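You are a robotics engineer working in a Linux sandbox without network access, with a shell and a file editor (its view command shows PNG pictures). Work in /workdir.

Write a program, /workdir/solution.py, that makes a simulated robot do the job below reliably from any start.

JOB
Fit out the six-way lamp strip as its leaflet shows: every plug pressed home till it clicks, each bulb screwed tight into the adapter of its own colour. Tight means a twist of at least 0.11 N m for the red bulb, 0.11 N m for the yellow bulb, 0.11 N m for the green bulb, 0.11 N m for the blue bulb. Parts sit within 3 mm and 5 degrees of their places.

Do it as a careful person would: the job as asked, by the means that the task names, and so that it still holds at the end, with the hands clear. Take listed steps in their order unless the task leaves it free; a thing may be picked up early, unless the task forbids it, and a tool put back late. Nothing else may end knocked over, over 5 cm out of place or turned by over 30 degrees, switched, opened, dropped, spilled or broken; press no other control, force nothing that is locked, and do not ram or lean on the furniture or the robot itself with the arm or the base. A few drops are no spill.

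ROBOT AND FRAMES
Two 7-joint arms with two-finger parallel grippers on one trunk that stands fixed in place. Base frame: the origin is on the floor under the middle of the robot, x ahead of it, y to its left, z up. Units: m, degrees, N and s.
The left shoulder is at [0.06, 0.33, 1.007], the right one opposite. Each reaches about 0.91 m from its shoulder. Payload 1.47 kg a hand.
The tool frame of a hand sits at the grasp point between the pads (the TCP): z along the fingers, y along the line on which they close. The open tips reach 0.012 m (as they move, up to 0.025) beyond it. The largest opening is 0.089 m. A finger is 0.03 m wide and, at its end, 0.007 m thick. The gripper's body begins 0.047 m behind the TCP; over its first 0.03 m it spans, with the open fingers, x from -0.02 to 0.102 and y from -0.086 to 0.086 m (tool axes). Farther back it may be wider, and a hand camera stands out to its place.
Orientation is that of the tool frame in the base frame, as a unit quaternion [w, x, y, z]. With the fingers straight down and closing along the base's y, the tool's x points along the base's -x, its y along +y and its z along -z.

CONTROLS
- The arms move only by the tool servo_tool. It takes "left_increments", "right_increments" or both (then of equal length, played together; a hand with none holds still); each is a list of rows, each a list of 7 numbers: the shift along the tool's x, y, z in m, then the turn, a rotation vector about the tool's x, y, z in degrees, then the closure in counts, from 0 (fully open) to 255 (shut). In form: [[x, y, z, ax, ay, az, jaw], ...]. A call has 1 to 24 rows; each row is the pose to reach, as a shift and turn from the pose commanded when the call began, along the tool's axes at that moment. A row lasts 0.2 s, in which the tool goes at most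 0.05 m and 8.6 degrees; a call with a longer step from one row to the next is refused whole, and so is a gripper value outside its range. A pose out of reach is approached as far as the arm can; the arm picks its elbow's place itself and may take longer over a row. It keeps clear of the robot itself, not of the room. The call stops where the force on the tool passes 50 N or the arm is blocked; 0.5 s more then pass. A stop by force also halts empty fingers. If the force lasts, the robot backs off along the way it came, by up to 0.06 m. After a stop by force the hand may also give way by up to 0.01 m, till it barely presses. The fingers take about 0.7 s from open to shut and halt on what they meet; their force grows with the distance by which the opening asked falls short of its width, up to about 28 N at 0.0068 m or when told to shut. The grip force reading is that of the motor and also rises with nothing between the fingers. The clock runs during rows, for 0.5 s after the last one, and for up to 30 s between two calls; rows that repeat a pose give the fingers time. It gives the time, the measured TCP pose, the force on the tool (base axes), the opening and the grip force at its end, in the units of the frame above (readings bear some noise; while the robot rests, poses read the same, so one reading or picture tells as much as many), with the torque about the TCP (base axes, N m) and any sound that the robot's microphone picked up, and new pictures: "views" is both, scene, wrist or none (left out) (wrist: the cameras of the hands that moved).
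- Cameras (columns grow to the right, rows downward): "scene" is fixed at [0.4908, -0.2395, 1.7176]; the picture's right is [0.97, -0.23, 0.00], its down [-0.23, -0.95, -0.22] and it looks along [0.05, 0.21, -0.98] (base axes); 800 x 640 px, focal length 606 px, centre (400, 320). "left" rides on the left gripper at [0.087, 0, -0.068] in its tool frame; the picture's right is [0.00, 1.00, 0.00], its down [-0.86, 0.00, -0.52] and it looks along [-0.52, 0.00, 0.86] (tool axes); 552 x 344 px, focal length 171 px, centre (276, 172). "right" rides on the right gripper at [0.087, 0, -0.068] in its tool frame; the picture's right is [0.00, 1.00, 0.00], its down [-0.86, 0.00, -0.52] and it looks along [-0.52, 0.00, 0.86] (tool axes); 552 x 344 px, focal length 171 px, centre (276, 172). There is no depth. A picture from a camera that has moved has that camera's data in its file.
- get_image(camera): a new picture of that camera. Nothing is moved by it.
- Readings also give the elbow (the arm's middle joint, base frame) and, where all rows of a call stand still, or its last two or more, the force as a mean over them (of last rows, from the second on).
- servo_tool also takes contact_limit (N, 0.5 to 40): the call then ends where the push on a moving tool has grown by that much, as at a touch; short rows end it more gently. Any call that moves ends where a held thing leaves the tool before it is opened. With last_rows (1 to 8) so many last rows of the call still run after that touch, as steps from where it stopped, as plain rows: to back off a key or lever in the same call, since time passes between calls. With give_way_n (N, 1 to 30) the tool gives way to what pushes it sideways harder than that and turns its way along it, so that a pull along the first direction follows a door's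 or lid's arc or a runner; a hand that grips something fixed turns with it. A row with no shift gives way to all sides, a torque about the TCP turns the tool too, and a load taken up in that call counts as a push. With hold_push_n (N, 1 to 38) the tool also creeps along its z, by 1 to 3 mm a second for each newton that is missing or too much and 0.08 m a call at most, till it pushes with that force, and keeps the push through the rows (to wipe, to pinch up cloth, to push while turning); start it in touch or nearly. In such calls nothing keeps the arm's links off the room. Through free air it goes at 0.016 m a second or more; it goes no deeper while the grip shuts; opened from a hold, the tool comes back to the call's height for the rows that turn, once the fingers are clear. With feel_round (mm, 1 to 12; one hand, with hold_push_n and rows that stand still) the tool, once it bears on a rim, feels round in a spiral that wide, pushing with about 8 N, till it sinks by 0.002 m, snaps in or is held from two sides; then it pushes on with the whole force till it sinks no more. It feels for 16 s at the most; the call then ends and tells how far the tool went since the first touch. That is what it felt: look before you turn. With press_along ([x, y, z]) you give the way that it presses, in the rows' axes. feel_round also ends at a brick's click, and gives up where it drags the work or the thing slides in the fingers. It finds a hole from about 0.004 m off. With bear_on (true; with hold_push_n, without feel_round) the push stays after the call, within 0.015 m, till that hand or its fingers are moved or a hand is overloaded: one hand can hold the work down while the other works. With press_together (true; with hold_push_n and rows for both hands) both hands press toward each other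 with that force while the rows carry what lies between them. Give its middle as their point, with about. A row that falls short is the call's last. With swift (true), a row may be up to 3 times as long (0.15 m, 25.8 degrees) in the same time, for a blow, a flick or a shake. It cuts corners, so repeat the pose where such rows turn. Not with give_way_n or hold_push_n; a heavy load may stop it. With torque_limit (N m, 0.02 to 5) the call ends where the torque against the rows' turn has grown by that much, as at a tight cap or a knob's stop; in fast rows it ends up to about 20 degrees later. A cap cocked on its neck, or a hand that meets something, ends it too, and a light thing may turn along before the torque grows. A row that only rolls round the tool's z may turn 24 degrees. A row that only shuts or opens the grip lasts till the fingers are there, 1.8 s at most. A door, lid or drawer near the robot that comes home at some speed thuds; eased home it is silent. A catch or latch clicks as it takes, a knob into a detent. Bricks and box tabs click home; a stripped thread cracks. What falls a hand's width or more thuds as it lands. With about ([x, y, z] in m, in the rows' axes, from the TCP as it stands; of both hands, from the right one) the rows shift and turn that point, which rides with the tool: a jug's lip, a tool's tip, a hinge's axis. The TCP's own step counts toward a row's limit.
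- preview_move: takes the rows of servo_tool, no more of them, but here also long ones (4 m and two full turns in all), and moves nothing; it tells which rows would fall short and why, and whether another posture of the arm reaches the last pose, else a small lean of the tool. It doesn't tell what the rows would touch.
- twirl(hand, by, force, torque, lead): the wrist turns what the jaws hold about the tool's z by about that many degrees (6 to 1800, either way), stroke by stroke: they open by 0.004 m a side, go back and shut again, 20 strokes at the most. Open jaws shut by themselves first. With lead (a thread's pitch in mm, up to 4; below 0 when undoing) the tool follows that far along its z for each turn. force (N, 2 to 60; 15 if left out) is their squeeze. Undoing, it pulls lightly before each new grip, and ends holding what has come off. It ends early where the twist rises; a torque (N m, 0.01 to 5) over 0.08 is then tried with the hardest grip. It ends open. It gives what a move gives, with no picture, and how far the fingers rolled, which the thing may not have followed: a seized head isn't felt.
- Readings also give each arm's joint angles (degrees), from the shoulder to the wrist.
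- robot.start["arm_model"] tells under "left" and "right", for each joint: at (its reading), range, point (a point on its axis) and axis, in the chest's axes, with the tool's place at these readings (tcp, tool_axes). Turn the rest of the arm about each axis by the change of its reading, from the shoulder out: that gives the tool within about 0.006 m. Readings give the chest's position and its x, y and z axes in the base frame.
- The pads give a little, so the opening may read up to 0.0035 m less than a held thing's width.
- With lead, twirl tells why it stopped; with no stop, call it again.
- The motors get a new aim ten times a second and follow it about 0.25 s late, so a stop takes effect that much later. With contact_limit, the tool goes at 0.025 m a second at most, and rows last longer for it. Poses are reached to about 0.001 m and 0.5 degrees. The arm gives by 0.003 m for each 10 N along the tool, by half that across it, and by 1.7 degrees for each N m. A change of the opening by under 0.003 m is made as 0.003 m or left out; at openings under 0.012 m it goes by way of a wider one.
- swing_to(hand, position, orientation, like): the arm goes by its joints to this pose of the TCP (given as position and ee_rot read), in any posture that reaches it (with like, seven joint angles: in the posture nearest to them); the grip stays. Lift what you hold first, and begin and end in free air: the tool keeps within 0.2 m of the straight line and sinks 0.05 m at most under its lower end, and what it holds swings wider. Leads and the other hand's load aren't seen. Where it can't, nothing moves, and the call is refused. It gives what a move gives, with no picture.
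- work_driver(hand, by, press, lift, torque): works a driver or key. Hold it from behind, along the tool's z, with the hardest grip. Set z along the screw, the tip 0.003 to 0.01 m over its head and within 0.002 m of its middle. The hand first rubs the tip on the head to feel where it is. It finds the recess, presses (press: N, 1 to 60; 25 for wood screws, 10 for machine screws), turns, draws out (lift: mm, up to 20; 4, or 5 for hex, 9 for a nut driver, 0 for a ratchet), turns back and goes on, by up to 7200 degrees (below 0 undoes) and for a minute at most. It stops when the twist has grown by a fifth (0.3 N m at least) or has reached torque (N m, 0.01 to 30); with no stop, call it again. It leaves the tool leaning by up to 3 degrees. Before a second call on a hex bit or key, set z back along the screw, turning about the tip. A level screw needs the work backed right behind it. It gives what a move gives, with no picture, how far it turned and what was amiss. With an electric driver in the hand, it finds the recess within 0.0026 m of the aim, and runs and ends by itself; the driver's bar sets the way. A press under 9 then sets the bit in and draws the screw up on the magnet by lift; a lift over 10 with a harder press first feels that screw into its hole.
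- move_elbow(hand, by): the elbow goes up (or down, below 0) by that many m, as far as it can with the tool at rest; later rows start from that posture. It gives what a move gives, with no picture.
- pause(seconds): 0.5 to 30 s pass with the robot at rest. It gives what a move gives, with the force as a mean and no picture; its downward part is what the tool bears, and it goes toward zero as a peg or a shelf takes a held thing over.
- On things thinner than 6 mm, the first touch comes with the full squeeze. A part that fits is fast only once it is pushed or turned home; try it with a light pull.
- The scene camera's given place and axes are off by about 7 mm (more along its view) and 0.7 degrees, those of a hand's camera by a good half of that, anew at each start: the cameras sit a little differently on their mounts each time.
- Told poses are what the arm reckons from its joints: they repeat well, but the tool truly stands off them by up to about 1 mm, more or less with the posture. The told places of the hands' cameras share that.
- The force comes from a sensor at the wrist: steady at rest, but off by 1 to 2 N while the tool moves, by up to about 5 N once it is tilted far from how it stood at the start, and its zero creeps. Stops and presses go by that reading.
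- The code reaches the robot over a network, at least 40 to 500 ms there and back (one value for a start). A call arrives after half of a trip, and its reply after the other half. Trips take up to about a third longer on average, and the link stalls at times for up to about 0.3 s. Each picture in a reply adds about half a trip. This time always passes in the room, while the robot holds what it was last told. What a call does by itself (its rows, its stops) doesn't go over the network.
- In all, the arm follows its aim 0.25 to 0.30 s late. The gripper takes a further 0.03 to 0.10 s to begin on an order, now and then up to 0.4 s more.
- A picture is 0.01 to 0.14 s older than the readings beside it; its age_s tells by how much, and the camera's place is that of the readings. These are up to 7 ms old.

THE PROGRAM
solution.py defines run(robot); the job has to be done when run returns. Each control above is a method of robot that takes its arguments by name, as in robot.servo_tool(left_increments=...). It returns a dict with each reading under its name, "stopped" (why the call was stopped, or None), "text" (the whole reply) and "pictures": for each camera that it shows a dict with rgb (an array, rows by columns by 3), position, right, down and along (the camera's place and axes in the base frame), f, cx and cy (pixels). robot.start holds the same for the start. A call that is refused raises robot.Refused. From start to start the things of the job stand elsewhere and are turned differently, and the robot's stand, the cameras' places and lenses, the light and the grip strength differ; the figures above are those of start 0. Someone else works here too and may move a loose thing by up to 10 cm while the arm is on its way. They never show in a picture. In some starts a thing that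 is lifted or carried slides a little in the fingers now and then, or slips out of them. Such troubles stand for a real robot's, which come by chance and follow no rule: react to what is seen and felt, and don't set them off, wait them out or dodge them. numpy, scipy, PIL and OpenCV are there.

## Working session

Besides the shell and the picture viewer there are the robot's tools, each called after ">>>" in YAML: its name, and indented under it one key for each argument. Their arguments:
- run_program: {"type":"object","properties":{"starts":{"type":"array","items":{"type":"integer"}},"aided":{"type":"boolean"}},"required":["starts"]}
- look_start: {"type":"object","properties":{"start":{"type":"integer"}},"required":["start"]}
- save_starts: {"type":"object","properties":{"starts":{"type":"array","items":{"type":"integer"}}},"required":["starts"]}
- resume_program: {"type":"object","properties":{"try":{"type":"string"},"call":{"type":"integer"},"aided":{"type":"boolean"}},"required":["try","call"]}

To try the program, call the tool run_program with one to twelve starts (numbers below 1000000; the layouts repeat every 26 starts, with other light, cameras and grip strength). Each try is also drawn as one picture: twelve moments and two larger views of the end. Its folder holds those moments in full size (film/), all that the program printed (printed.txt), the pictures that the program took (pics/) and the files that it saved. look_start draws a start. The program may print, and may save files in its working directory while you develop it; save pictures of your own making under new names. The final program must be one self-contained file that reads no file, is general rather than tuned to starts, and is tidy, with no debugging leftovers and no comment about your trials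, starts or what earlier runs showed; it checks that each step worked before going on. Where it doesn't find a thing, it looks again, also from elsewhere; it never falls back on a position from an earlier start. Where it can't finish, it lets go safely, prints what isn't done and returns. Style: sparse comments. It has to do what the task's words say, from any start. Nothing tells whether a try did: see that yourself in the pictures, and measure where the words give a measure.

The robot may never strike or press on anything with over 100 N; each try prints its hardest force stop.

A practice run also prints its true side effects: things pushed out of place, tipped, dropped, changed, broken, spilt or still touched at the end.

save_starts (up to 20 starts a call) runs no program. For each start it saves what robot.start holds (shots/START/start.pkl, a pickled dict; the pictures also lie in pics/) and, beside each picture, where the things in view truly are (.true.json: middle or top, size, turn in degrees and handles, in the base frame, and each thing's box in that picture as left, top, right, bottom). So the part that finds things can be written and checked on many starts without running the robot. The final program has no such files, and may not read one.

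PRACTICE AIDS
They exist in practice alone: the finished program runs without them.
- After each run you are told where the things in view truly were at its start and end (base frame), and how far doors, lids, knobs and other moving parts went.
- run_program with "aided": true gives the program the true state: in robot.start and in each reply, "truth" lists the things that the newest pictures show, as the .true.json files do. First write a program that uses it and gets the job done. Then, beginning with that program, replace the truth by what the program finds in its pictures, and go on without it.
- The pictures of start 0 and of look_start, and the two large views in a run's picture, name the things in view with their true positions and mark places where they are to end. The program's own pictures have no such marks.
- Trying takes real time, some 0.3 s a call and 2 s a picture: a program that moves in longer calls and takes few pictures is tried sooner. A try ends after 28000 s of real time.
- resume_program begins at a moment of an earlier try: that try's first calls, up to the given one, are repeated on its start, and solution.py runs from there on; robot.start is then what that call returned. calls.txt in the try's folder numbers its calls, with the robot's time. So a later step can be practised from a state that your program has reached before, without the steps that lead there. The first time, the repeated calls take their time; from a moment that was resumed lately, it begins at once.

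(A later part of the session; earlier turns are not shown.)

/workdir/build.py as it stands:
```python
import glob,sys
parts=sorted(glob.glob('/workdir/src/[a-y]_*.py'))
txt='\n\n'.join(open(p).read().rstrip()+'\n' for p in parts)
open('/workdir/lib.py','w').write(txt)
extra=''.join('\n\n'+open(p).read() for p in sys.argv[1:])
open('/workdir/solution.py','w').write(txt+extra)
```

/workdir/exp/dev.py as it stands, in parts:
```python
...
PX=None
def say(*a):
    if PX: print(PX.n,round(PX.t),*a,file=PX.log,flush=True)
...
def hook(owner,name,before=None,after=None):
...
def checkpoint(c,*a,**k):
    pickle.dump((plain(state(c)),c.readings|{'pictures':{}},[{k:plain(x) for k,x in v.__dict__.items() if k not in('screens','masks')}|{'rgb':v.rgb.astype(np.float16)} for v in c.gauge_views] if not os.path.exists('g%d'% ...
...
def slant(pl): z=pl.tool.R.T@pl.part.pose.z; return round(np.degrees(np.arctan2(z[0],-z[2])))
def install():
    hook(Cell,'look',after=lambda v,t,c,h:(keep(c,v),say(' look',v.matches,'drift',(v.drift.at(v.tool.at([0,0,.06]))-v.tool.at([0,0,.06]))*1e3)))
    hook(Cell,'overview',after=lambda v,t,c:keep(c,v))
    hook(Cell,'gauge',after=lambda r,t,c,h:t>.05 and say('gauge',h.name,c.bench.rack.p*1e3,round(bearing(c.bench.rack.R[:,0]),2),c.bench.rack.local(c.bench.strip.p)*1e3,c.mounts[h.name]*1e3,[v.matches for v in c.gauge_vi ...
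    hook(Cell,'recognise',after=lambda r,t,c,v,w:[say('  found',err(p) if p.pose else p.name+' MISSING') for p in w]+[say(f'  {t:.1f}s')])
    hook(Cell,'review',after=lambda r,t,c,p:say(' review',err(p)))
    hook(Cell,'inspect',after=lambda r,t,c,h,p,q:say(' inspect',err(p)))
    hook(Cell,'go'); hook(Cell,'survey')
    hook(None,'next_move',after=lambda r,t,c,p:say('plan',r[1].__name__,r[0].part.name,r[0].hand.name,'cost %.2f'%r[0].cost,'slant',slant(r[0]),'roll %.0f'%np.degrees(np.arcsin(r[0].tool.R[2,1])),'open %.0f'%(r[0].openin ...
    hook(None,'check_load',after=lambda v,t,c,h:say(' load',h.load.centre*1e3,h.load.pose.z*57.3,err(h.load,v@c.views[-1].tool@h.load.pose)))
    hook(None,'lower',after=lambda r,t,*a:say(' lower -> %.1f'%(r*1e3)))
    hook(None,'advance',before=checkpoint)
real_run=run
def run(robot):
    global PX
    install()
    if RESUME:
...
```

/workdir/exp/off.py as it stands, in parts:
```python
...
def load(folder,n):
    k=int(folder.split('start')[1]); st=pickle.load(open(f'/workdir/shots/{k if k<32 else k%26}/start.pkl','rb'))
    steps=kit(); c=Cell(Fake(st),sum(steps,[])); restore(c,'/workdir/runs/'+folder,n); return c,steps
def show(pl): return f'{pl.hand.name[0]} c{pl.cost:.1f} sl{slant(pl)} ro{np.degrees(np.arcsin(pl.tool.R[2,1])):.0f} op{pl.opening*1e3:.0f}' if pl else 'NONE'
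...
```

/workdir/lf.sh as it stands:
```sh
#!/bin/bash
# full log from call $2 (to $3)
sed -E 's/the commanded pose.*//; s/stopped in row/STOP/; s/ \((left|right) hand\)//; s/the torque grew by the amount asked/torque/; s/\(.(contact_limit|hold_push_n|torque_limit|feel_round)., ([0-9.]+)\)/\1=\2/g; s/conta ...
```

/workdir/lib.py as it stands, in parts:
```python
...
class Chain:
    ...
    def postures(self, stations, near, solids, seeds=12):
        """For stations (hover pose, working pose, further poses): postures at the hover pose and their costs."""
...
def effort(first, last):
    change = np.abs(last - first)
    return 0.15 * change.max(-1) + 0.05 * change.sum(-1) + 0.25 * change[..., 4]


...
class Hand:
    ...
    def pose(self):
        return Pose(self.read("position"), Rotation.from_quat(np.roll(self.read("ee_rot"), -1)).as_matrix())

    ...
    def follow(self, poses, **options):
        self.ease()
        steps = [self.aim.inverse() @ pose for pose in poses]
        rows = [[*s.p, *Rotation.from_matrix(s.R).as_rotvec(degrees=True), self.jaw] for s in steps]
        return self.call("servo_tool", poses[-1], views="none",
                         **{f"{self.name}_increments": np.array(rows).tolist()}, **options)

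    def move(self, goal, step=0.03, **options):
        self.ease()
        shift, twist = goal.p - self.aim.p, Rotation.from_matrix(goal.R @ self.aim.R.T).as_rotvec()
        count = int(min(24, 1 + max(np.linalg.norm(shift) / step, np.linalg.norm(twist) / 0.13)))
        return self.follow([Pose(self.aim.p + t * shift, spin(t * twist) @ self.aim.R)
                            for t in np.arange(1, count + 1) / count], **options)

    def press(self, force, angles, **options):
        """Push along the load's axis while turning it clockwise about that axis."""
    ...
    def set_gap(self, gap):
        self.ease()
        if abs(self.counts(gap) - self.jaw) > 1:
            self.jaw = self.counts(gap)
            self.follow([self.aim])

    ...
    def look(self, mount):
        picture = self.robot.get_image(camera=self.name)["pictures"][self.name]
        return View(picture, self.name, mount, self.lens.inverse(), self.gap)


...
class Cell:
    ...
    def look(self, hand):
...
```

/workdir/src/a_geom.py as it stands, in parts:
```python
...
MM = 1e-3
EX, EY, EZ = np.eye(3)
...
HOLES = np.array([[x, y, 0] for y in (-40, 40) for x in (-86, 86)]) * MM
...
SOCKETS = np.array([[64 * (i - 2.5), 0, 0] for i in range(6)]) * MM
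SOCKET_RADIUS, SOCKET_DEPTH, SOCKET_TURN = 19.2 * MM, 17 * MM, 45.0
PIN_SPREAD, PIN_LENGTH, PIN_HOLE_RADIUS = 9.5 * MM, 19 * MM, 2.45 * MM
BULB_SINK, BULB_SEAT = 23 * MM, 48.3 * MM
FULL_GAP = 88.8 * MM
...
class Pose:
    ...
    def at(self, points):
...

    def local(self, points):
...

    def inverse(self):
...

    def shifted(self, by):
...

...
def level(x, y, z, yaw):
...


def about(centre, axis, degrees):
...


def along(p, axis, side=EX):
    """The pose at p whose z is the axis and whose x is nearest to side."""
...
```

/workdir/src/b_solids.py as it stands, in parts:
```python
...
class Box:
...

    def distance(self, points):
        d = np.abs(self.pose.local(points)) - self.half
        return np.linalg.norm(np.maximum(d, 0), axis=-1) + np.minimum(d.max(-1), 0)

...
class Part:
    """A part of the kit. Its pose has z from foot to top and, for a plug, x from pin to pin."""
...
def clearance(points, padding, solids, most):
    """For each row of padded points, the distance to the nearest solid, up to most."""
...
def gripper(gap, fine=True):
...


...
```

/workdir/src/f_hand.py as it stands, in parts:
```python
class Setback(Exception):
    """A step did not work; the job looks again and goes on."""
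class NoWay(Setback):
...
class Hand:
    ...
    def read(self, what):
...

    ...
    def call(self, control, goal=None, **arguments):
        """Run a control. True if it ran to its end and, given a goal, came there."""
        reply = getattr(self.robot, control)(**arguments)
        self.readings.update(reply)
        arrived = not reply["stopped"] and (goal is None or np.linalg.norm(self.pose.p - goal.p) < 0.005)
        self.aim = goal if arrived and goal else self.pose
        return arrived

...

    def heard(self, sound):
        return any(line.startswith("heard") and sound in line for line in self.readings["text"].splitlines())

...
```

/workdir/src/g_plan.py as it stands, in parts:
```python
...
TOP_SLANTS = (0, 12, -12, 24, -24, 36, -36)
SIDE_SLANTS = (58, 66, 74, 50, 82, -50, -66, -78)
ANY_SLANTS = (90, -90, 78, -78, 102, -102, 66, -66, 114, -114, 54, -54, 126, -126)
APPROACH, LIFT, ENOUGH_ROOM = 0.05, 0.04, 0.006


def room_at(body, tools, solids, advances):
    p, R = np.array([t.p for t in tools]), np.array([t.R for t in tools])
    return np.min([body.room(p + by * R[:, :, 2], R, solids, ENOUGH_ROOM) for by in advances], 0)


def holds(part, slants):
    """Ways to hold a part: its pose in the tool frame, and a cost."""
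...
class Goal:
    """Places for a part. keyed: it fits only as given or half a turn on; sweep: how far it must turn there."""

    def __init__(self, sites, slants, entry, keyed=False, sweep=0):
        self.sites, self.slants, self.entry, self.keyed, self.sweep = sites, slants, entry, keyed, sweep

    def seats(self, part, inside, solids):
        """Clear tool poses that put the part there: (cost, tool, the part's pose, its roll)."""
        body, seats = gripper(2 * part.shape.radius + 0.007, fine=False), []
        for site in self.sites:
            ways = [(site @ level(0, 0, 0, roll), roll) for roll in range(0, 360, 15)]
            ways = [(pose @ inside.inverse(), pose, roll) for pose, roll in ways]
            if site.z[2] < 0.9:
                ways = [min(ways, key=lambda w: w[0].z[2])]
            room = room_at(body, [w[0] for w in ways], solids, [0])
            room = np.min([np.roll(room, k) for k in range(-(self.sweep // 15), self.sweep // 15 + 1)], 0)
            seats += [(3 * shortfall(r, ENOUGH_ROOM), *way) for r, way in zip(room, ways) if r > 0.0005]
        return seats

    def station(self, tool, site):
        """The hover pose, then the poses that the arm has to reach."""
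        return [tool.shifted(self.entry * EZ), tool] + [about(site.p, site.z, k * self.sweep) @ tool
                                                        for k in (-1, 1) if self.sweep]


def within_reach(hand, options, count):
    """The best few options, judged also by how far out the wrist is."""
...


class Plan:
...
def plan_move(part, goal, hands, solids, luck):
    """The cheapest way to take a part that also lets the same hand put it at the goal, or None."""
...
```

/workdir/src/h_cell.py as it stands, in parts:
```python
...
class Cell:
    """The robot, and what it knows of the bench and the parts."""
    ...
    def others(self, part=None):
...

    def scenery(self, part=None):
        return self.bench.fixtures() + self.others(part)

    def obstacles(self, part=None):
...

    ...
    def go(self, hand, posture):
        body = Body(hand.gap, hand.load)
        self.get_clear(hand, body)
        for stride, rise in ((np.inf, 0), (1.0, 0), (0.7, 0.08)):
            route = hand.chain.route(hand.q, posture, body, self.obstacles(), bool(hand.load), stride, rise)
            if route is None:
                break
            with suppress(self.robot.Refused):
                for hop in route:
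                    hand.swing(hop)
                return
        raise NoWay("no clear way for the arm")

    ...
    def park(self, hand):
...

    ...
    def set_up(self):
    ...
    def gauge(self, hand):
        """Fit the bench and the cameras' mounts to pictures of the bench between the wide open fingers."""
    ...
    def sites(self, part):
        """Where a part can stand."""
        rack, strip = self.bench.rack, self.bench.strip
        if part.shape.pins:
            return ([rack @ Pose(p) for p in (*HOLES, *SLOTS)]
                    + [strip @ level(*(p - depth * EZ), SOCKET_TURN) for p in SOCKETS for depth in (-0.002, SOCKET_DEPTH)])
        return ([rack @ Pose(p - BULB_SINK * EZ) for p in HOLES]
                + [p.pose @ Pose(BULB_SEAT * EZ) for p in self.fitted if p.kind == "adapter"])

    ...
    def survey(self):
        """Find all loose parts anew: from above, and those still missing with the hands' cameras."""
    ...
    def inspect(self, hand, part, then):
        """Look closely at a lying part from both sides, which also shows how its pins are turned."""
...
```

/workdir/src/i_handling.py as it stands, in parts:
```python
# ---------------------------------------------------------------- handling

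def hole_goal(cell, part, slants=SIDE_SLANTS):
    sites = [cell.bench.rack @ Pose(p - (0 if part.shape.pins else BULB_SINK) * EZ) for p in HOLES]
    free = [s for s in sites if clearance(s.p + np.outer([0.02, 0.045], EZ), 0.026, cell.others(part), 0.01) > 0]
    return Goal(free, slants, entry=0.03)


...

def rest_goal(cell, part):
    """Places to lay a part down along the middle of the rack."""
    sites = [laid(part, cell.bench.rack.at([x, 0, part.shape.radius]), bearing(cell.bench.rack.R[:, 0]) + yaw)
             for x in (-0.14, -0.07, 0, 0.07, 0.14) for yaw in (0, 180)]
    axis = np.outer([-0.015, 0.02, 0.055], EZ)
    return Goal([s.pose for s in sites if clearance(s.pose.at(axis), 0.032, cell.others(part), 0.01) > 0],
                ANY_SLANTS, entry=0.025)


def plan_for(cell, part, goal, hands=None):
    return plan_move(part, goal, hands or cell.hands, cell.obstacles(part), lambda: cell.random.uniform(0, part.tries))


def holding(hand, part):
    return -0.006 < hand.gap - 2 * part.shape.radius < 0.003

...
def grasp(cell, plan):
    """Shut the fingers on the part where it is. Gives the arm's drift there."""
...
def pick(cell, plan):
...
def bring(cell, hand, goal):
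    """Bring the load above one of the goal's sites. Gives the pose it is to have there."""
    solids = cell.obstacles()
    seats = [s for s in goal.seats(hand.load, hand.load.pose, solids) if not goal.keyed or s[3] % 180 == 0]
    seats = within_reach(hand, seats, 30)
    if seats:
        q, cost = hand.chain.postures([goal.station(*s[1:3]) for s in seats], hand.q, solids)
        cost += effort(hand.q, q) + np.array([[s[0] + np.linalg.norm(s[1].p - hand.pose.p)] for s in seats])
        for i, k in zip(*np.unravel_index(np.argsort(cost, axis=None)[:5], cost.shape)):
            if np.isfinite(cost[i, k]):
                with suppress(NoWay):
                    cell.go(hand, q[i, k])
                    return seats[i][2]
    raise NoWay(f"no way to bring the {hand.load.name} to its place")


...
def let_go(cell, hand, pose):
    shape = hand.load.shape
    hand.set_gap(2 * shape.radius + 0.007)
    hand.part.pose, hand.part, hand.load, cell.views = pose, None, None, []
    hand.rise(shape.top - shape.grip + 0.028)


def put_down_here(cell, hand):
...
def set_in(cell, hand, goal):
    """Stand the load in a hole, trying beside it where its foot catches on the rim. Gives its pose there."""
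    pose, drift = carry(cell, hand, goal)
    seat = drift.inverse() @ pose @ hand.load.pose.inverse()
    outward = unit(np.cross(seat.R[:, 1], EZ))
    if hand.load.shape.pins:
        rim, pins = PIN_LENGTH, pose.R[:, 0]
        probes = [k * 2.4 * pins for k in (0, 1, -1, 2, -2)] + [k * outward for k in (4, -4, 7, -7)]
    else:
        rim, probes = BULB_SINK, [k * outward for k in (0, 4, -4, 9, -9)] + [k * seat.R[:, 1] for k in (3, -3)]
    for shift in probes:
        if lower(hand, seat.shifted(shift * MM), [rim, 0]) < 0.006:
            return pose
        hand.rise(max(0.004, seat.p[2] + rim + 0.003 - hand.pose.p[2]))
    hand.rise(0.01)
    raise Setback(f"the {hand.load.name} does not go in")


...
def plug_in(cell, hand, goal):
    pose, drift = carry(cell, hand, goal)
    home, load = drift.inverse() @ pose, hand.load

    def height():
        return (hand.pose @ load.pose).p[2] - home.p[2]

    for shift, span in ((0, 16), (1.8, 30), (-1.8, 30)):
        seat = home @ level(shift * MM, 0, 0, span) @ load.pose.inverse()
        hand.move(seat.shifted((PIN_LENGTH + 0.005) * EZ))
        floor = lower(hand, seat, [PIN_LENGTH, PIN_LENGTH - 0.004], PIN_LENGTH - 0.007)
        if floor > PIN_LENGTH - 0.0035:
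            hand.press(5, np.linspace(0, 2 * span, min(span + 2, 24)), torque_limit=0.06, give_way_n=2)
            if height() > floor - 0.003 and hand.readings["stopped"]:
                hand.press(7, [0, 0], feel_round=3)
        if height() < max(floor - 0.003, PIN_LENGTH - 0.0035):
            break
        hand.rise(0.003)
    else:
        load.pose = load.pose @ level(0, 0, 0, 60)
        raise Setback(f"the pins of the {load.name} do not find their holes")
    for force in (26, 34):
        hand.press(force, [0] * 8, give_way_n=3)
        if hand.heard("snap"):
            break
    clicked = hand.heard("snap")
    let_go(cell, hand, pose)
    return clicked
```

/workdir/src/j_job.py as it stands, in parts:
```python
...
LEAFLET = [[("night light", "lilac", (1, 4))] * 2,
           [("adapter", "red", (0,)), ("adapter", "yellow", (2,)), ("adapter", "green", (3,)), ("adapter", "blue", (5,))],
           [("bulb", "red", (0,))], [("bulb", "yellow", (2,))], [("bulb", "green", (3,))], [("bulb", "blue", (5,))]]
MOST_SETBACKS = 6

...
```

```bash
cd /workdir && ./lf.sh 021_start0 82
```

```text
82 180.1 l swing 0 [474.3 228.7 890. ] g 43.5 F [0.0,0.3,-1.2] T [0.1,-0.09,-0.03] [ 47 21 1 133 -76 89 -26]
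83 180 look 0 drift [ 0. -0. 0.]
83 180 load [-0.2 0.1 16.5] [-56.8 0.3 -7.5] red bulb [483.8 242.7 872.5] tilt 0 ERR [-0.2 -0.3 0.5] tilt 1 yaw -115.0 pins 165/-0
84 184.6 l servo 15 cl=3 [474.7 229. 866. ] g 43.5 F [0.1,0.4,-0.5] T [0.06,-0.05,-0.03] STOP 13: force; 
84 185 lower -> 0.2
85 186.0 l servo 1 [474.7 229.1 866. ] g 52.4 F [0.0,0.3,-0.8] T [0.08,-0.08,-0.03] 
86 187.5 l servo 3 [474.9 230.2 916. ] g 52.4 F [-0.2,0.6,-0.8] T [0.08,-0.09,-0.09] 
86 188 == checkpoint
86 188 plan 0 left
87 189.7 l servo 1 [475.2 230.1 915.9] g 57.5 F [-0.2,0.5,-0.8] T [0.07,-0.07,-0.08] 
88 191.3 l swing 0 [477.3 232.5 918.8] g 57.5 F [0.0,0.2,-0.8] T [0.06,-0.05,-0.03] [ 40 10 0 128 -59 80 -30]
89 192.8 l swing 0 [480. 236.1 921. ] g 57.5 F [0.0,0.1,-0.5] T [0.03,0.0,-0.02] [ 34 4 -3 125 -40 70 -31]
90 194.3 l swing 0 [481.6 240. 924.4] g 57.5 F [0.1,0.1,-0.3] T [-0.01,0.02,-0.01] [ 28 -1 -8 126 -20 62 -32]
91 195.9 l swing 0 [483.8 243.5 927.1] g 57.5 F [-0.3,0.2,-0.5] T [-0.04,-0.04,-0.01] [ 24 -4 -12 129 -1 56 -32]
92 196 look 125 drift [-0.4 0.3 0.2]
92 196 review red bulb [484.2 242.6 849. ] tilt 0 ERR [-0.8 -0.4 1. ] tilt 0 yaw -115.0 pins 165/-0
93 200.1 l servo 12 cl=6 [484.8 242.8 877.2] g 57.5 F [-0.2,0.2,-0.3] T [-0.05,-0.03,0.0] 
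94 201.9 l servo 1 [484.9 242.8 877.6] g 44.3 F [0.1,0.2,-0.2] T [-0.05,0.02,0.01] 
94 202 == checkpoint
95 203.7 l servo 4 push=3 [485.1 242.8 877.6] g 44.3 F [-1.1,0.5,3.6] T [-0.02,0.1,0.0] 
96 205.7 l servo 5 push=3 tl=0.08 [484. 242.9 877.3] g 44.3 F [-1.3,0.3,2.5] T [0.02,0.18,0.01] 
97 207.6 l servo 5 push=3 tl=0.08 [484.1 242.6 876.9] g 44.3 F [-2.1,1.8,3.2] T [0.16,0.26,0.02] 
98 209.6 l servo 5 push=3 tl=0.08 [483.5 243.4 876.3] g 44.3 F [-2.4,2.8,2.0] T [0.32,0.31,0.02] 
99 210 look 135 drift [ 0.1 -0.1 0.1]
99 210 [{'name': 'dome night light','centre': [0.647,-0.169,0.753],'size': [0.047,0.047,0.073],'yaw': 40.0,'tilt': 90,'foot_top_z': [0.72,0.786]},{'name': 'dome night lig
```

```bash
cd /workdir && cat > exp/e11.py <<'E'
RESUME=('021_start0',94)
def ONWARD(cell,steps):
    hand=cell.hands[0]; L=hand.load
    c=hand.pose.at(L.centre); 
    L.pose=hand.pose.inverse()@along(c-L.shape.grip*EZ,EZ)
    first=about(c,EZ,50)@hand.pose; tot=0
    for k in range(12):
        hand.set_gap(.052)
        first=first.shifted((hand.pose.p-first.p)*EZ)
        hand.move(first); hand.set_gap(0); a=hand.pose
        ok=hand.press(3,np.arange(1,21)*5,torque_limit=0.06,give_way_n=2)
        t=np.degrees(Rotation.from_matrix(hand.pose.R@a.R.T).as_rotvec()); tot-=t[2]
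        say('turned',t,tot,'dz',(hand.pose.p-a.p)*1e3)
        if not ok: break
    checkpoint(cell)
    cell.look(hand); say([t for t in PX.truth if 'red' in t['name']])
E
python3 build.py exp/dev.py exp/e11.py
```

```text
(no output)
```

>>> resume_program:
  try: "021_start0"
  call: 94
  aided: true

```text
start 0: the program ran to its end; ended at 308 s after 35 calls; force stops 0; side effects: ls red is still touched; picture: runs/022_start0/film.png
truly, at the start (base frame, m): dome night light middle [0.647, -0.169, 0.753], turned 40.0 degrees; dome night light middle [0.364, 0.224, 0.753], turned -158.0 degrees; red bulb adapter middle [0.521, 0.11, 0.75], turned 142.0 degrees; yellow bulb adapter middle [0.499, 0.032, 0.777], turned -45.0 degrees; green bulb adapter middle [0.682, -0.123, 0.75], turned -34.0 degrees; blue bulb adapter middle [0.555, -0.209, 0.75], turned -49.0 degrees; red bulb middle [0.484, -0.158, 0.749], turned -105.0 degrees; yellow bulb middle [0.478, 0.146, 0.753], turned -142.0 degrees; green bulb middle [0.355, -0.014, 0.749], turned -14.0 degrees; blue bulb middle [0.597, 0.022, 0.749], turned 145.0 degrees; lamp strip leaflet middle [0.71, 0.263, 0.863], turned -45.0 degrees; stand post middle [0.714, -0.219, 0.8], turned -45.0 degrees; stopper rod middle [0.755, -0.178, 0.806], turned -45.0 degrees
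truly, at the end (base frame, m): dome night light middle [0.647, -0.169, 0.753], turned 40.0 degrees; dome night light middle [0.364, 0.224, 0.753], turned -158.0 degrees; red bulb adapter middle [0.485, 0.244, 0.785], turned 0.0 degrees; yellow bulb adapter middle [0.499, 0.032, 0.777], turned -45.0 degrees; green bulb adapter middle [0.682, -0.123, 0.75], turned -34.0 degrees; blue bulb adapter middle [0.555, -0.209, 0.75], turned -49.0 degrees; red bulb middle [0.485, 0.243, 0.841], turned -94.0 degrees; yellow bulb middle [0.478, 0.146, 0.753], turned -142.0 degrees; green bulb middle [0.355, -0.014, 0.749], turned -14.0 degrees; blue bulb middle [0.597, 0.022, 0.749], turned 145.0 degrees; lamp strip leaflet middle [0.71, 0.263, 0.863], turned -45.0 degrees
```

```bash
cd /workdir && W=300 ./lf.sh 022_start0 82 | grep -E "push=3|turned|name"
```

```text
98 215.0 l servo 20 push=3 tl=0.06 [484.9 242.5 876.4] g 44.0 F [-1.5,0.2,4.2] T [-0.02,0.09,0.01] 
98 215 turned [ -0.5 0.4 -99.8] 99.82580701823144 dz [-0.2 -0.4 -1.3]
103 230.2 l servo 20 push=3 tl=0.06 [484.9 243. 873.4] g 44.0 F [-0.5,0.6,2.3] T [-0.02,0.01,0.01] 
103 230 turned [ -0.2 0.5 -100.1] 199.9569120824308 dz [ 0.3 -0.1 -1.3]
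108 245.6 l servo 20 push=3 tl=0.06 [484.9 242.8 872.3] g 44.0 F [-1.1,0.5,2.5] T [-0.05,0.08,0.02] 
108 246 turned [ -0.1 0.7 -99.9] 299.8324950285347 dz [ 0. -0.2 -0.9]
113 260.3 l servo 20 push=3 tl=0.06 [485.1 242.8 871.2] g 43.5 F [-1.2,-0.6,2.4] T [-0.13,0.03,0.01] 
113 260 turned [ -0.2 0.4 -100.2] 400.03006481529394 dz [-0.3 -0.4 -1.1]
118 275.8 l servo 20 push=3 tl=0.06 [484.9 242.9 869.8] g 44.0 F [-0.6,0.6,2.7] T [-0.01,0.07,0.01] 
118 276 turned [ -0.3 0.8 -100. ] 500.01857657858375 dz [-0.2 0. -1. ]
123 290.7 l servo 20 push=3 tl=0.06 [484.9 242.6 869.1] g 43.5 F [-1.4,-0.6,2.5] T [-0.11,0.09,0.0] 
123 291 turned [ -0.3 0.8 -100.1] 600.1228210549929 dz [-0.4 -0.5 -0.9]
128 307.3 l servo 20 push=3 tl=0.06 [484.6 243. 866.3] g 44.0 F [0.0,0.5,0.2] T [-0.08,-0.02,0.01] STOP 20: torque; 
128 307 turned [ -0.1 0.6 -99.5] 699.6072304508014 dz [-0.6 0.2 -1.1]
129 307 [{'name': 'red bulb adapter','centre': [0.485,0.244,0.785],'size': [0.041,0.041,0.081],'yaw': 0.0,'tilt': 0,'foot_top_z': [0.744,0.825]},{'name': 'red bulb','centre': [0.485,0.243,0.841],'size': [0.045,0.045,0.076],'yaw': -94.0,'tilt': 0,'foot_top_z': [0.803,0.879]}]
```

```bash
cd /workdir && ./lf.sh 022_start0 118 128; cat > exp/e11.py <<'E'
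RESUME=('022_start0',128)
def ONWARD(cell,steps):
    hand=cell.hands[0]; L=hand.load
    c=hand.pose.at(L.centre); a=hand.pose
    for k in range(14):
        hand.follow([about(c,EZ,-2*(k+1))@a]*4)
        t=np.degrees(Rotation.from_matrix(hand.pose.R@a.R.T).as_rotvec())
        hand.look(cell.mounts['left']) if k%3==2 else 0
        say('turned',t,[t['yaw'] for t in PX.truth or [] if 'red' in t['name']])
E
python3 build.py exp/dev.py exp/e11.py
```

```text
118 275.8 l servo 20 push=3 tl=0.06 [484.9 242.9 869.8] g 44.0 F [-0.6,0.6,2.7] T [-0.01,0.07,0.01] 
118 276 turned [ -0.3 0.8 -100. ] 500.01857657858375 dz [-0.2 0. -1. ]
119 277.5 l servo 4 push=1 [484.8 243. 869.9] g 44.0 F [0.3,0.5,0.2] T [-0.03,0.04,-0.02] 
120 278.9 l servo 1 [484.8 242.9 869.8] g 52.9 F [0.1,0.2,-0.2] T [-0.04,0.02,-0.01] 
121 282.7 l servo 14 [485.4 242.9 869.9] g 52.9 F [-0.2,0.3,-0.2] T [-0.05,-0.02,0.0] 
122 284.6 l servo 1 [485.3 243.1 870. ] g 43.5 F [-0.3,0.6,-0.2] T [-0.06,-0.03,-0.01] 
123 290.7 l servo 20 push=3 tl=0.06 [484.9 242.6 869.1] g 43.5 F [-1.4,-0.6,2.5] T [-0.11,0.09,0.0] 
123 291 turned [ -0.3 0.8 -100.1] 600.1228210549929 dz [-0.4 -0.5 -0.9]
124 292.5 l servo 4 push=1 [484.9 242.6 869.1] g 43.5 F [-0.1,0.1,-0.2] T [-0.04,-0.02,0.0] 
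125 293.8 l servo 1 [484.8 242.8 868. ] g 52.1 F [-0.2,0.1,-0.3] T [-0.02,-0.03,0.0] 
126 297.6 l servo 14 [485.3 242.6 867.3] g 52.4 F [0.0,0.1,-0.4] T [-0.02,0.0,-0.01] 
127 299.6 l servo 1 [485.2 242.8 867.4] g 44.0 F [-0.2,0.5,-0.2] T [-0.05,-0.01,-0.01] 
128 307.3 l servo 20 push=3 tl=0.06 [484.6 243. 866.3] g 44.0 F [0.0,0.5,0.2] T [-0.08,-0.02,0.01] STOP 20: torque; 
128 307 turned [ -0.1 0.6 -99.5] 699.6072304508014 dz [-0.6 0.2 -1.1]
128 307 == checkpoint
```

>>> resume_program:
  try: "022_start0"
  call: 128
  aided: true

```text
start 0: the program ran to its end; ended at 335 s after 18 calls; force stops 0; side effects: ls red is still touched; picture: runs/023_start0/film.png
truly, at the start (base frame, m): dome night light middle [0.647, -0.169, 0.753], turned 40.0 degrees; dome night light middle [0.364, 0.224, 0.753], turned -158.0 degrees; red bulb adapter middle [0.521, 0.11, 0.75], turned 142.0 degrees; yellow bulb adapter middle [0.499, 0.032, 0.777], turned -45.0 degrees; green bulb adapter middle [0.682, -0.123, 0.75], turned -34.0 degrees; blue bulb adapter middle [0.555, -0.209, 0.75], turned -49.0 degrees; red bulb middle [0.484, -0.158, 0.749], turned -105.0 degrees; yellow bulb middle [0.478, 0.146, 0.753], turned -142.0 degrees; green bulb middle [0.355, -0.014, 0.749], turned -14.0 degrees; blue bulb middle [0.597, 0.022, 0.749], turned 145.0 degrees; lamp strip leaflet middle [0.71, 0.263, 0.863], turned -45.0 degrees; stand post middle [0.714, -0.219, 0.8], turned -45.0 degrees; stopper rod middle [0.755, -0.178, 0.806], turned -45.0 degrees
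truly, at the end (base frame, m): dome night light middle [0.647, -0.169, 0.753], turned 40.0 degrees; dome night light middle [0.364, 0.224, 0.753], turned -158.0 degrees; red bulb adapter middle [0.485, 0.244, 0.785], turned -3.0 degrees; yellow bulb adapter middle [0.499, 0.032, 0.777], turned -45.0 degrees; green bulb adapter middle [0.682, -0.123, 0.75], turned -34.0 degrees; blue bulb adapter middle [0.555, -0.209, 0.75], turned -49.0 degrees; red bulb middle [0.485, 0.244, 0.841], turned -118.0 degrees; yellow bulb middle [0.478, 0.146, 0.753], turned -142.0 degrees; green bulb middle [0.355, -0.014, 0.749], turned -14.0 degrees; blue bulb middle [0.597, 0.022, 0.749], turned 145.0 degrees; lamp strip leaflet middle [0.71, 0.263, 0.863], turned -45.0 degrees
```

```bash
cd /workdir && ./lf.sh 023_start0 82 | sed -E 's/l servo 4 \[[^]]*\]//' | paste - - 
```

```text
129 309.2  g 44.0 F [-0.2,0.5,-0.1] T [-0.07,-0.01,0.07] 	129 309 turned [-0.1 0.1 -1.9] []
130 311.1  g 44.0 F [-0.2,0.5,-0.5] T [-0.08,-0.01,0.09] 	130 311 turned [-0.1 0.1 -3.7] []
131 312.8  g 44.0 F [-0.1,0.1,-0.4] T [-0.03,0.0,0.1] 	132 313 turned [-0.1 0.1 -5.8] [0.0,-100.0]
133 315.3  g 44.0 F [-0.3,0.1,-0.2] T [-0.03,-0.02,0.12] 	133 315 turned [-0.1 0.1 -7.7] [0.0,-100.0]
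134 317.1  g 44.0 F [0.1,0.2,-0.4] T [-0.04,0.02,0.12] 	134 317 turned [-0.1 0.1 -9.6] [0.0,-100.0]
135 318.8  g 44.0 F [-0.2,0.1,-0.5] T [-0.03,-0.02,0.14] 	136 319 turned [ -0.2 0.1 -11.6] [0.0,-106.0]
137 321.3  g 44.0 F [0.0,0.1,-0.4] T [-0.04,0.01,0.15] 	137 321 turned [ -0.2 0.1 -13.5] [0.0,-106.0]
138 323.0  g 44.0 F [-0.1,0.2,-0.4] T [-0.05,0.0,0.17] 	138 323 turned [ -0.2 0.1 -15.6] [0.0,-106.0]
139 324.8  g 44.0 F [-0.1,0.0,-0.6] T [-0.03,0.0,0.18] 	140 325 turned [ -0.3 0.1 -17.6] [0.0,-112.0]
141 327.2  g 44.0 F [-0.3,0.2,-0.4] T [-0.05,-0.01,0.18] 	141 327 turned [ -0.1 0.1 -19.6] [0.0,-112.0]
142 328.9  g 44.0 F [-0.2,0.4,-0.5] T [-0.08,-0.02,0.18] 	142 329 turned [ -0.1 0.1 -21.6] [0.0,-112.0]
143 330.7  g 44.0 F [-0.2,0.0,-0.3] T [-0.06,0.0,0.49] 	144 331 turned [ -0.1 0.1 -23. ] [-2.0,-117.0]
145 333.1  g 44.0 F [-0.2,0.7,-0.4] T [-0.04,-0.06,0.69] 	145 333 turned [ -0.2 -0. -24.8] [-2.0,-117.0]
146 334.9  g 44.0 F [-1.1,0.7,-0.2] T [-0.03,-0.03,0.65] 	146 335 turned [ -0.1 0. -26.7] [-2.0,-117.0]
```

```bash
cd /workdir
python3 - <<'E'
import json,glob,collections
c=collections.Counter()
for k in range(26):
    seen={}
    for f in glob.glob(f'/workdir/shots/{k}/pics/*true.json'):
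        d=json.load(open(f)); d=d if isinstance(d,list) else d.get('things',d)
        for t in d:
            if 'bulb' in t['name'] or 'night' in t['name']: seen[(t['name'],tuple(t['centre']))]=t
    for t in seen.values(): c[(t['name'].split()[-1],t['tilt']//10*10,round(t['centre'][2],2))]+=1
print(sorted(c.items()))
E
cat exp/t10.py
```

```text
[(('adapter', 0, 0.78), 11), (('adapter', 70, 0.75), 2), (('adapter', 80, 0.75), 10), (('adapter', 90, 0.75), 79), (('adapter', 90, 0.76), 2), (('bulb', 0, 0.77), 12), (('bulb', 70, 0.75), 85), (('bulb', 80, 0.75), 6), (('bulb', 90, 0.75), 1), (('light', 0, 0.77), 2), (('light', 70, 0.75), 1), (('light', 80, 0.75), 1), (('light', 80, 0.76), 1), (('light', 90, 0.75), 47)]
from off import *
for f,n in (('012_start0',11),('013_start1',10),('013_start3',11),('013_start5',11),('013_start6',11)):
    c,steps=load(f,n); print(f)
    for p in c.parts:
        t=time.time()
        if p.upright: r=show(plan_for(c,p,socket_goal(c,p))) if p.shape.pins else 'up'
        else: r=show(plan_for(c,p,hole_goal(c,p)))+' | '+show(plan_for(c,p,rest_goal(c,p)))
        print('  ',p.name,np.rint(c.bench.rack.local(p.centre)*1e3),round(bearing(c.bench.rack.R.T@p.pose.z)),r,f'{time.time()-t:.1f}s')
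```

```bash
cd /workdir && python3 - <<'E'
def sub(p,a,b,n=1):
    s=open(p).read(); assert s.count(a)>=1,(p,a); open(p,'w').write(s.replace(a,b) if n==0 else s.replace(a,b,n))
sub('src/a_geom.py','BULB_SINK, BULB_SEAT = 23 * MM, 48.3 * MM','HOLE_DEPTH, THREAD_DEPTH, THREAD_LEAD, THREAD_TURN = 23 * MM, 13.7 * MM, 3.6 * MM, 720')
for p in ('src/h_cell.py','src/i_handling.py'): sub(p,'BULB_SINK','HOLE_DEPTH',0)
sub('src/b_solids.py','''    def distance(self, points):
        return self.shape.distance(self.pose.local(points))
''','''    def mouth(self, turned=0):
        """Where a bulb stands in this adapter once its thread has been turned that far."""
        return self.pose @ Pose((self.shape.top - THREAD_DEPTH - THREAD_LEAD * turned / 360) * EZ)

    def distance(self, points):
        return self.shape.distance(self.pose.local(points))
''')
sub('src/h_cell.py','''                + [p.pose @ Pose(BULB_SEAT * EZ) for p in self.fitted if p.kind == "adapter"])''',
'''                + [p.mouth(turned) for p in self.fitted if p.kind == "adapter" for turned in (0, 360, THREAD_TURN)])''')
sub('src/h_cell.py','''    def scenery(self''','''    def adapter(self, bulb):
        return next(p for p in self.parts if p.kind == "adapter" and p.colour == bulb.colour)

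    def scenery(self''')
sub('src/f_hand.py','''        reply = getattr(self.robot, control)(**arguments)
''','''        try:
            reply = getattr(self.robot, control)(**arguments)
        except self.robot.Refused as refusal:
            raise NoWay(f"a move was refused: {refusal}") from None
''')
sub('src/h_cell.py','with suppress(self.robot.Refused):','with suppress(NoWay):')
sub('src/f_hand.py','''    def heard(self''','''    def twist(self):
        """The torque with which the load resists a clockwise turn about its axis."""
        axis, lever = self.pose.R @ self.load.pose.z, self.pose.R @ self.load.centre
        return axis @ (self.read("wrist_torque") - np.cross(lever, self.read("force")))

    def heard(self''')
sub('src/g_plan.py','SIDE_SLANTS = (58, 66, 74, 50, 82, -50, -66, -78)\n','SIDE_SLANTS = (58, 66, 74, 50, 82, -50, -66, -78)\nSTEM_SLANTS = (-66, -58, -74, -82, -50)\n')
sub('src/g_plan.py','APPROACH, LIFT, ENOUGH_ROOM = 0.05, 0.04, 0.006','APPROACH, LIFT, HOVER, ENOUGH_ROOM = 0.05, 0.04, 0.011, 0.006')
sub('src/g_plan.py','''    """Places for a part. keyed: it fits only as given or half a turn on; sweep: how far it must turn there."""

    def __init__(self, sites, slants, entry, keyed=False, sweep=0):
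        self.sites, self.slants, self.entry, self.keyed, self.sweep = sites, slants, entry, keyed, sweep
''','''    """Places for a part. depth: how far it goes in; keyed: it fits only as given or half a turn on;
    sweep: how far it has to turn there, either way."""

    def __init__(self, sites, slants, depth, keyed=False, sweep=0):
        self.sites, self.slants, self.depth, self.keyed, self.sweep = sites, slants, depth, keyed, sweep
''')
sub('src/g_plan.py','tool.shifted(self.entry * EZ)','tool.shifted((self.depth + HOVER) * EZ)')
s=open('src/g_plan.py').read()
s+='''

def plan_turning(part, hands, solids, luck):
    """The best grip from above for turning a part to and fro where it stands, or None."""
    ways = [(cost + 40 / sweep + luck(), sweep, inside) for inside, cost in holds(part, TOP_SLANTS)
            for sweep in (75, 45, 30, 15)]
    best = None
    for least, sweep, inside in sorted(ways, key=lambda w: w[0]):
        if best and best.cost < least + 0.8:
            break
        goal = Goal([part.pose], TOP_SLANTS, 0, sweep=sweep)
        seats = goal.seats(part, inside, solids)
        for hand in hands:
            if near := within_reach(hand, seats, 16):
                stations = [[s[1] @ Pose(-APPROACH * EZ), *goal.station(*s[1:3])[1:]] for s in near]
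                q, cost = hand.chain.postures(stations, hand.q, solids)
                cost += least + np.array([[s[0]] for s in near]) + 0.3 * effort(hand.q, q) + 0.5 * hand.parked
                i, k = np.unravel_index(cost.argmin(), cost.shape)
                if cost[i, k] < (best.cost if best else np.inf):
                    best = Plan(cost[i, k], hand, part, near[i][1], loose_gap(part), q[i, k], goal)
    return best
'''
s=s.replace('''def room_at(''','''def loose_gap(part):
    return 2 * part.shape.radius + 0.007


def room_at(''').replace('gripper(2 * part.shape.radius + 0.007, fine=False)','gripper(loose_gap(part), fine=False)')
open('src/g_plan.py','w').write(s)

p='src/i_handling.py'
s=open(p).read()
a=s.index('def hole_goal'); b=s.index('def rest_goal')
s=s[:a]+'''def hole_goal(cell, part):
    sites = [cell.bench.rack @ Pose(p - (0 if part.shape.pins else HOLE_DEPTH) * EZ) for p in HOLES]
    free = [s for s in sites if clearance(s.p + np.outer([0.02, 0.045], EZ), 0.026, cell.others(part), 0.01) > 0
            and not (part.pose and np.linalg.norm(s.p - part.pose.p) < 0.008)]
    return Goal(free, TOP_SLANTS if part.pose and part.upright else SIDE_SLANTS,
                PIN_LENGTH if part.shape.pins else HOLE_DEPTH)


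def mouth_goal(cell, part):
    return Goal([cell.adapter(part).mouth()], TOP_SLANTS if part.upright else STEM_SLANTS, THREAD_DEPTH)


def socket_goal(cell, part):
    homes = [cell.bench.strip @ level(*(SOCKETS[k] - SOCKET_DEPTH * EZ), SOCKET_TURN) for k in part.sockets]
    free = [h for h in homes if all(np.linalg.norm(h.p - p.pose.p) > 0.025 for p in cell.others(part))]
    return Goal(free, TOP_SLANTS, PIN_LENGTH + SOCKET_DEPTH - 0.005, keyed=True, sweep=30)


'''+s[b:]
s=s.replace('ANY_SLANTS, entry=0.025)','ANY_SLANTS, 0.014)')
s=s.replace('''def plan_for(cell, part, goal, hands=None):
    return plan_move(part, goal, hands or cell.hands, cell.obstacles(part), lambda: cell.random.uniform(0, part.tries))


''','')
s=s.replace('''    hand.set_gap(2 * shape.radius + 0.007)''','''    hand.set_gap(loose_gap(hand.load))''')
s=s.replace('''        rim, pins = PIN_LENGTH, pose.R[:, 0]
        probes = [k * 2.4 * pins for k in (0, 1, -1, 2, -2)] + [k * outward for k in (4, -4, 7, -7)]
    else:
        rim, probes = HOLE_DEPTH, [k * outward for k in (0, 4, -4, 9, -9)] + [k * seat.R[:, 1] for k in (3, -3)]
''','''        probes = [k * 2.4 * pose.R[:, 0] for k in (0, 1, -1, 2, -2)] + [k * outward for k in (4, -4, 7, -7)]
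    else:
        probes = [k * outward for k in (0, 4, -4, 9, -9)] + [k * seat.R[:, 1] for k in (3, -3)]
''').replace('[rim, 0]) < 0.006','[goal.depth, 0]) < 0.006').replace('seat.p[2] + rim + 0.003','seat.p[2] + goal.depth + 0.003')
a=s.index('    for force in (26, 34):')
s=s[:a]+'''    # Pins that were turned past their holes ride up the chamfers, so the push turns them back.
    back = np.clip(5 * (height() - floor + 0.0055) / MM, 0, 9) if floor > PIN_LENGTH - 0.0035 else 0
    for force in (26, 34):
        hand.press(force, -back * np.minimum(np.arange(1, 9) / 2, 1), give_way_n=3)
        back, clicked = np.clip(15 * hand.twist(), -5, 5), hand.heard("snap")
        if clicked:
            cell.fitted.append(hand.part)
            break
    let_go(cell, hand, pose if clicked else drift @ hand.pose @ load.pose)
    if not clicked:
        raise Setback(f"the {load.name} did not click")


def tighten(hand, centre):
    """Turn on in small steps. True once the twist is there, False if it does not come."""
    rest, step = hand.twist(), 3
    for _ in range(6):
        hand.follow([about(centre, EZ, -step * t) @ hand.aim for t in (0.5, 1, 1, 1)])
        missing = TIGHT - (hand.twist() - rest)
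        if missing < 0:
            return True
        step = np.clip(100 * missing + 2, 2, 6)
    return False


def screw_in(cell, plan):
    hand, part, sweep = plan.hand, plan.part, plan.goal.sweep
    drift = grasp(cell, plan)
    middle = hand.pose
    centre = middle.at(hand.load.centre)
    stand = along(centre - part.shape.grip * EZ, EZ)
    hand.load.pose = middle.inverse() @ stand
    turned, span, resists, tight = 0, sweep, False, False
    try:
        while turned < 1.5 * THREAD_TURN:
            before = hand.pose
            if resists:
                tight, resists = tighten(hand, centre), False
            else:
                angles = np.linspace(0, span, 1 + int(np.ceil(span / 6.5)))[1:]
                resists = not hand.press(3 + 3 * min(part.tries, 2), angles, torque_limit=0.06, give_way_n=2)
            turned -= Rotation.from_matrix(hand.pose.R @ before.R.T).as_rotvec(degrees=True)[2] - 5 * resists
            if tight:
                break
            hand.set_gap(loose_gap(part))
            hand.move((about(centre, EZ, sweep) @ middle).shifted(-THREAD_LEAD * min(turned, THREAD_TURN) / 360 * EZ))
            hand.set_gap(0)
            span = 2 * sweep
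            if not holding(hand, part):
                break
    finally:
        let_go(cell, hand, drift @ stand.shifted(-THREAD_LEAD * min(turned, THREAD_TURN) / 360 * EZ))
    if not tight:
        raise Setback(f"the {part.name} does not get tight")
    cell.fitted.append(part)


def unload(cell, hand):
    """Put down what the hand still holds: in a hole, on the rack, or else where it is."""
    for goal, action in ((hole_goal, stand_up), (rest_goal, lay_down)):
        if hand.load and holding(hand, hand.load):
            with suppress(Setback):
                action(cell, hand, goal(cell, hand.part))
    if hand.load and holding(hand, hand.load):
        put_down_here(cell, hand)
    hand.part = hand.load = None
'''
s=s.replace('# ---------------------------------------------------------------- handling\n','# ---------------------------------------------------------------- handling\n\nTIGHT = 0.155\n\n')
open(p,'w').write(s)

p='src/j_job.py'
s=open(p).read()
s=s[:s.index('MOST_SETBACKS')]+'''MOST_SETBACKS, MOST_MOVES = 7, 14


def in_mouth(cell, part):
    return (part.kind == "bulb" and part.upright
            and np.linalg.norm(part.pose.p - cell.adapter(part).mouth(THREAD_TURN / 2).p) < 0.011)


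def moves(cell, part, aside=False):
    """What can be done with a part: (cost, plan, action). aside: it only has to get out of the way."""
    solids = cell.obstacles(part)

    def luck():
        return cell.random.uniform(0, part.tries)

    if in_mouth(cell, part):
        plan = plan_turning(part, cell.hands, solids, luck)
        return [(plan.cost, plan, None)] if plan else []
    ways = [] if aside else [(0, mouth_goal, stand_up)] if part.kind == "bulb" else [(0, socket_goal, plug_in)] * bool(part.upright)
    ways += [(6, hole_goal, stand_up)] if part.upright else [(2, hole_goal, stand_up), (4.5, rest_goal, lay_down)]
    found = []
    for detour, goal, action in ways:
        if all(detour + 0.8 < move[0] for move in found):
            if plan := plan_move(part, goal(cell, part), cell.hands, solids, luck):
                found.append((plan.cost + detour, plan, action))
    return found


def next_move(cell, parts):
    """The best move for one of the parts or, if they are hemmed in, for a loose neighbour."""
    found = []
    for part in sorted(parts, key=lambda p: not p.upright):
        if all(move[0] > 2.8 for move in found):
            found += [(cost + part.tries, *move) for cost, *move in moves(cell, part)]
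    loose = [p for p in cell.others() if p not in cell.fitted + parts]
    for gap, k in sorted((min(np.linalg.norm(p.centre - q.centre) for q in parts), k) for k, p in enumerate(loose)):
        if not found and gap < 0.13:
            found = moves(cell, loose[k], aside=True)
    if not found:
        raise Setback("no way to take the " + " or the ".join(p.name for p in parts))
    return min(found, key=lambda move: move[0])[1:]


def advance(cell, parts):
    plan, action = next_move(cell, parts)
    part = plan.part
    try:
        cell.gauge(plan.hand)
        if not part.upright:
            cell.inspect(plan.hand, part, plan.posture)
            plan, action = min(moves(cell, part, part not in parts) or [(0, plan, action)], key=lambda move: move[0])[1:]
            cell.gauge(plan.hand)
        if action:
            pick(cell, plan)
            action(cell, plan.hand, plan.goal)
        else:
            screw_in(cell, plan)
    except Setback:
        part.tries += 1
        raise


def recover(cell):
    for hand in cell.hands:
        unload(cell, hand)
    cell.survey()


def kit():
    steps = [[Part(kind, colour) for kind, colour, _ in step] for step in LEAFLET]
    for step, entries in zip(steps, LEAFLET):
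        for part, (_, _, sockets) in zip(step, entries):
            part.sockets = sockets
    return steps


def complete(cell, step):
    """Work at one step of the leaflet until it is done or has gone wrong too often."""
    setbacks, unsure = 0, False
    for _ in range(MOST_MOVES * len(step)):
        pending = [p for p in step if p not in cell.fitted]
        if not pending or setbacks > MOST_SETBACKS + len(step):
            break
        try:
            if unsure or not any(p.pose for p in pending):
                recover(cell)
            unsure = False
            if not any(p.pose for p in pending):
                raise Setback("not found: " + ", ".join(p.name for p in pending))
            advance(cell, [p for p in pending if p.pose])
        except Setback as setback:
            print(setback)
            setbacks, unsure = setbacks + 1, True
    return all(p in cell.fitted for p in step)


def work(cell, steps):
    return all(complete(cell, step) for step in steps)


def run(robot):
    steps = kit()
    cell = Cell(robot, sum(steps, []))
    cell.set_up()
    work(cell, steps)
    for hand in cell.hands:
        with suppress(Setback):
            unload(cell, hand)
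            cell.park(hand)
    left = [p.name for p in cell.parts if p not in cell.fitted]
    print("Not done: " + ", ".join(left) if left else "The lamp strip is fitted out.")
'''
open(p,'w').write(s)
sub('exp/dev.py',"r[1].__name__,","(r[1] or screw_in).__name__,r[0].goal.sweep,")
sub('exp/dev.py',"    hook(None,'advance',before=checkpoint)","""    hook(None,'advance',before=checkpoint)
    hook(None,'pick',before=lambda c,p:say('NOTE pick',p.part.name,p.hand.name,'cost %.2f'%p.cost,'slant',slant(p),'depth %.0f'%(p.goal.depth*1e3)))
    hook(None,'recover',before=checkpoint)
    hook(Hand,'twist',after=lambda r,t,h:say(' twist %.3f'%r))
    hook(None,'screw_in',after=lambda r,t,c,p:say('NOTE screwed',p.part.pose.p-c.adapter(p.part).mouth(720).p))""")
E
python3 build.py exp/dev.py && cat > exp/t10.py <<'E'
from off import *
for f,n in (('012_start0',11),('013_start3',11)):
    c,steps=load(f,n); print(f)
    for p in c.parts[:6]: p.pose=socket_goal(c,p).sites[0]; c.fitted.append(p)
    for p in c.parts[6:]:
        t=time.time()
        print('  ',p.name,[(a and a.__name__,round(k,1),show(pl)) for k,pl,a in moves(c,p)],f'{time.time()-t:.1f}s')
        p.pose=c.adapter(p).mouth(); t=time.time()
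        print('     ',[(pl.goal.sweep,show(pl)) for k,pl,a in moves(c,p)],f'{time.time()-t:.1f}s'); c.fitted.append(p)
E
PYTHONPATH=$PYTHONPATH:exp python3 exp/t10.py
```

```text
012_start0
   red bulb [('stand_up', np.float64(2.7), 'l c2.7 sl-82 ro-20 op53')] 0.4s
      [(75, 'l c0.6 sl0 ro0 op52')] 0.1s
   yellow bulb [('stand_up', np.float64(1.1), 'l c1.1 sl-82 ro10 op57')] 0.4s
      [(75, 'l c0.6 sl0 ro0 op52')] 0.1s
   green bulb [('stand_up', np.float64(3.6), 'l c3.6 sl-74 ro-20 op57'), ('stand_up', np.float64(6.1), 'l c4.1 sl74 ro20 op57')] 0.8s
      [(45, 'l c1.0 sl0 ro0 op52')] 0.1s
   blue bulb [] 1.6s
      [(45, 'l c1.7 sl12 ro0 op52')] 0.5s
013_start3
   red bulb [('stand_up', np.float64(3.6), 'r c3.6 sl-74 ro20 op53'), ('stand_up', np.float64(5.2), 'r c3.2 sl74 ro-20 op53')] 1.1s
      [(75, 'r c0.9 sl0 ro0 op52')] 0.1s
   yellow bulb [('stand_up', np.float64(4.1), 'r c4.1 sl-82 ro-20 op50'), ('stand_up', np.float64(7.0), 'r c5.0 sl66 ro20 op50')] 1.2s
      [(75, 'r c1.4 sl0 ro0 op52')] 0.1s
   green bulb [('stand_up', np.float64(0.8), 'r c0.8 sl12 ro-1 op57')] 0.8s
      [(45, 'l c2.1 sl24 ro0 op52')] 0.5s
   blue bulb [('stand_up', np.float64(2.6), 'r c2.6 sl-82 ro-20 op57')] 0.3s
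      [(45, 'r c1.6 sl24 ro0 op52')] 0.4s
```

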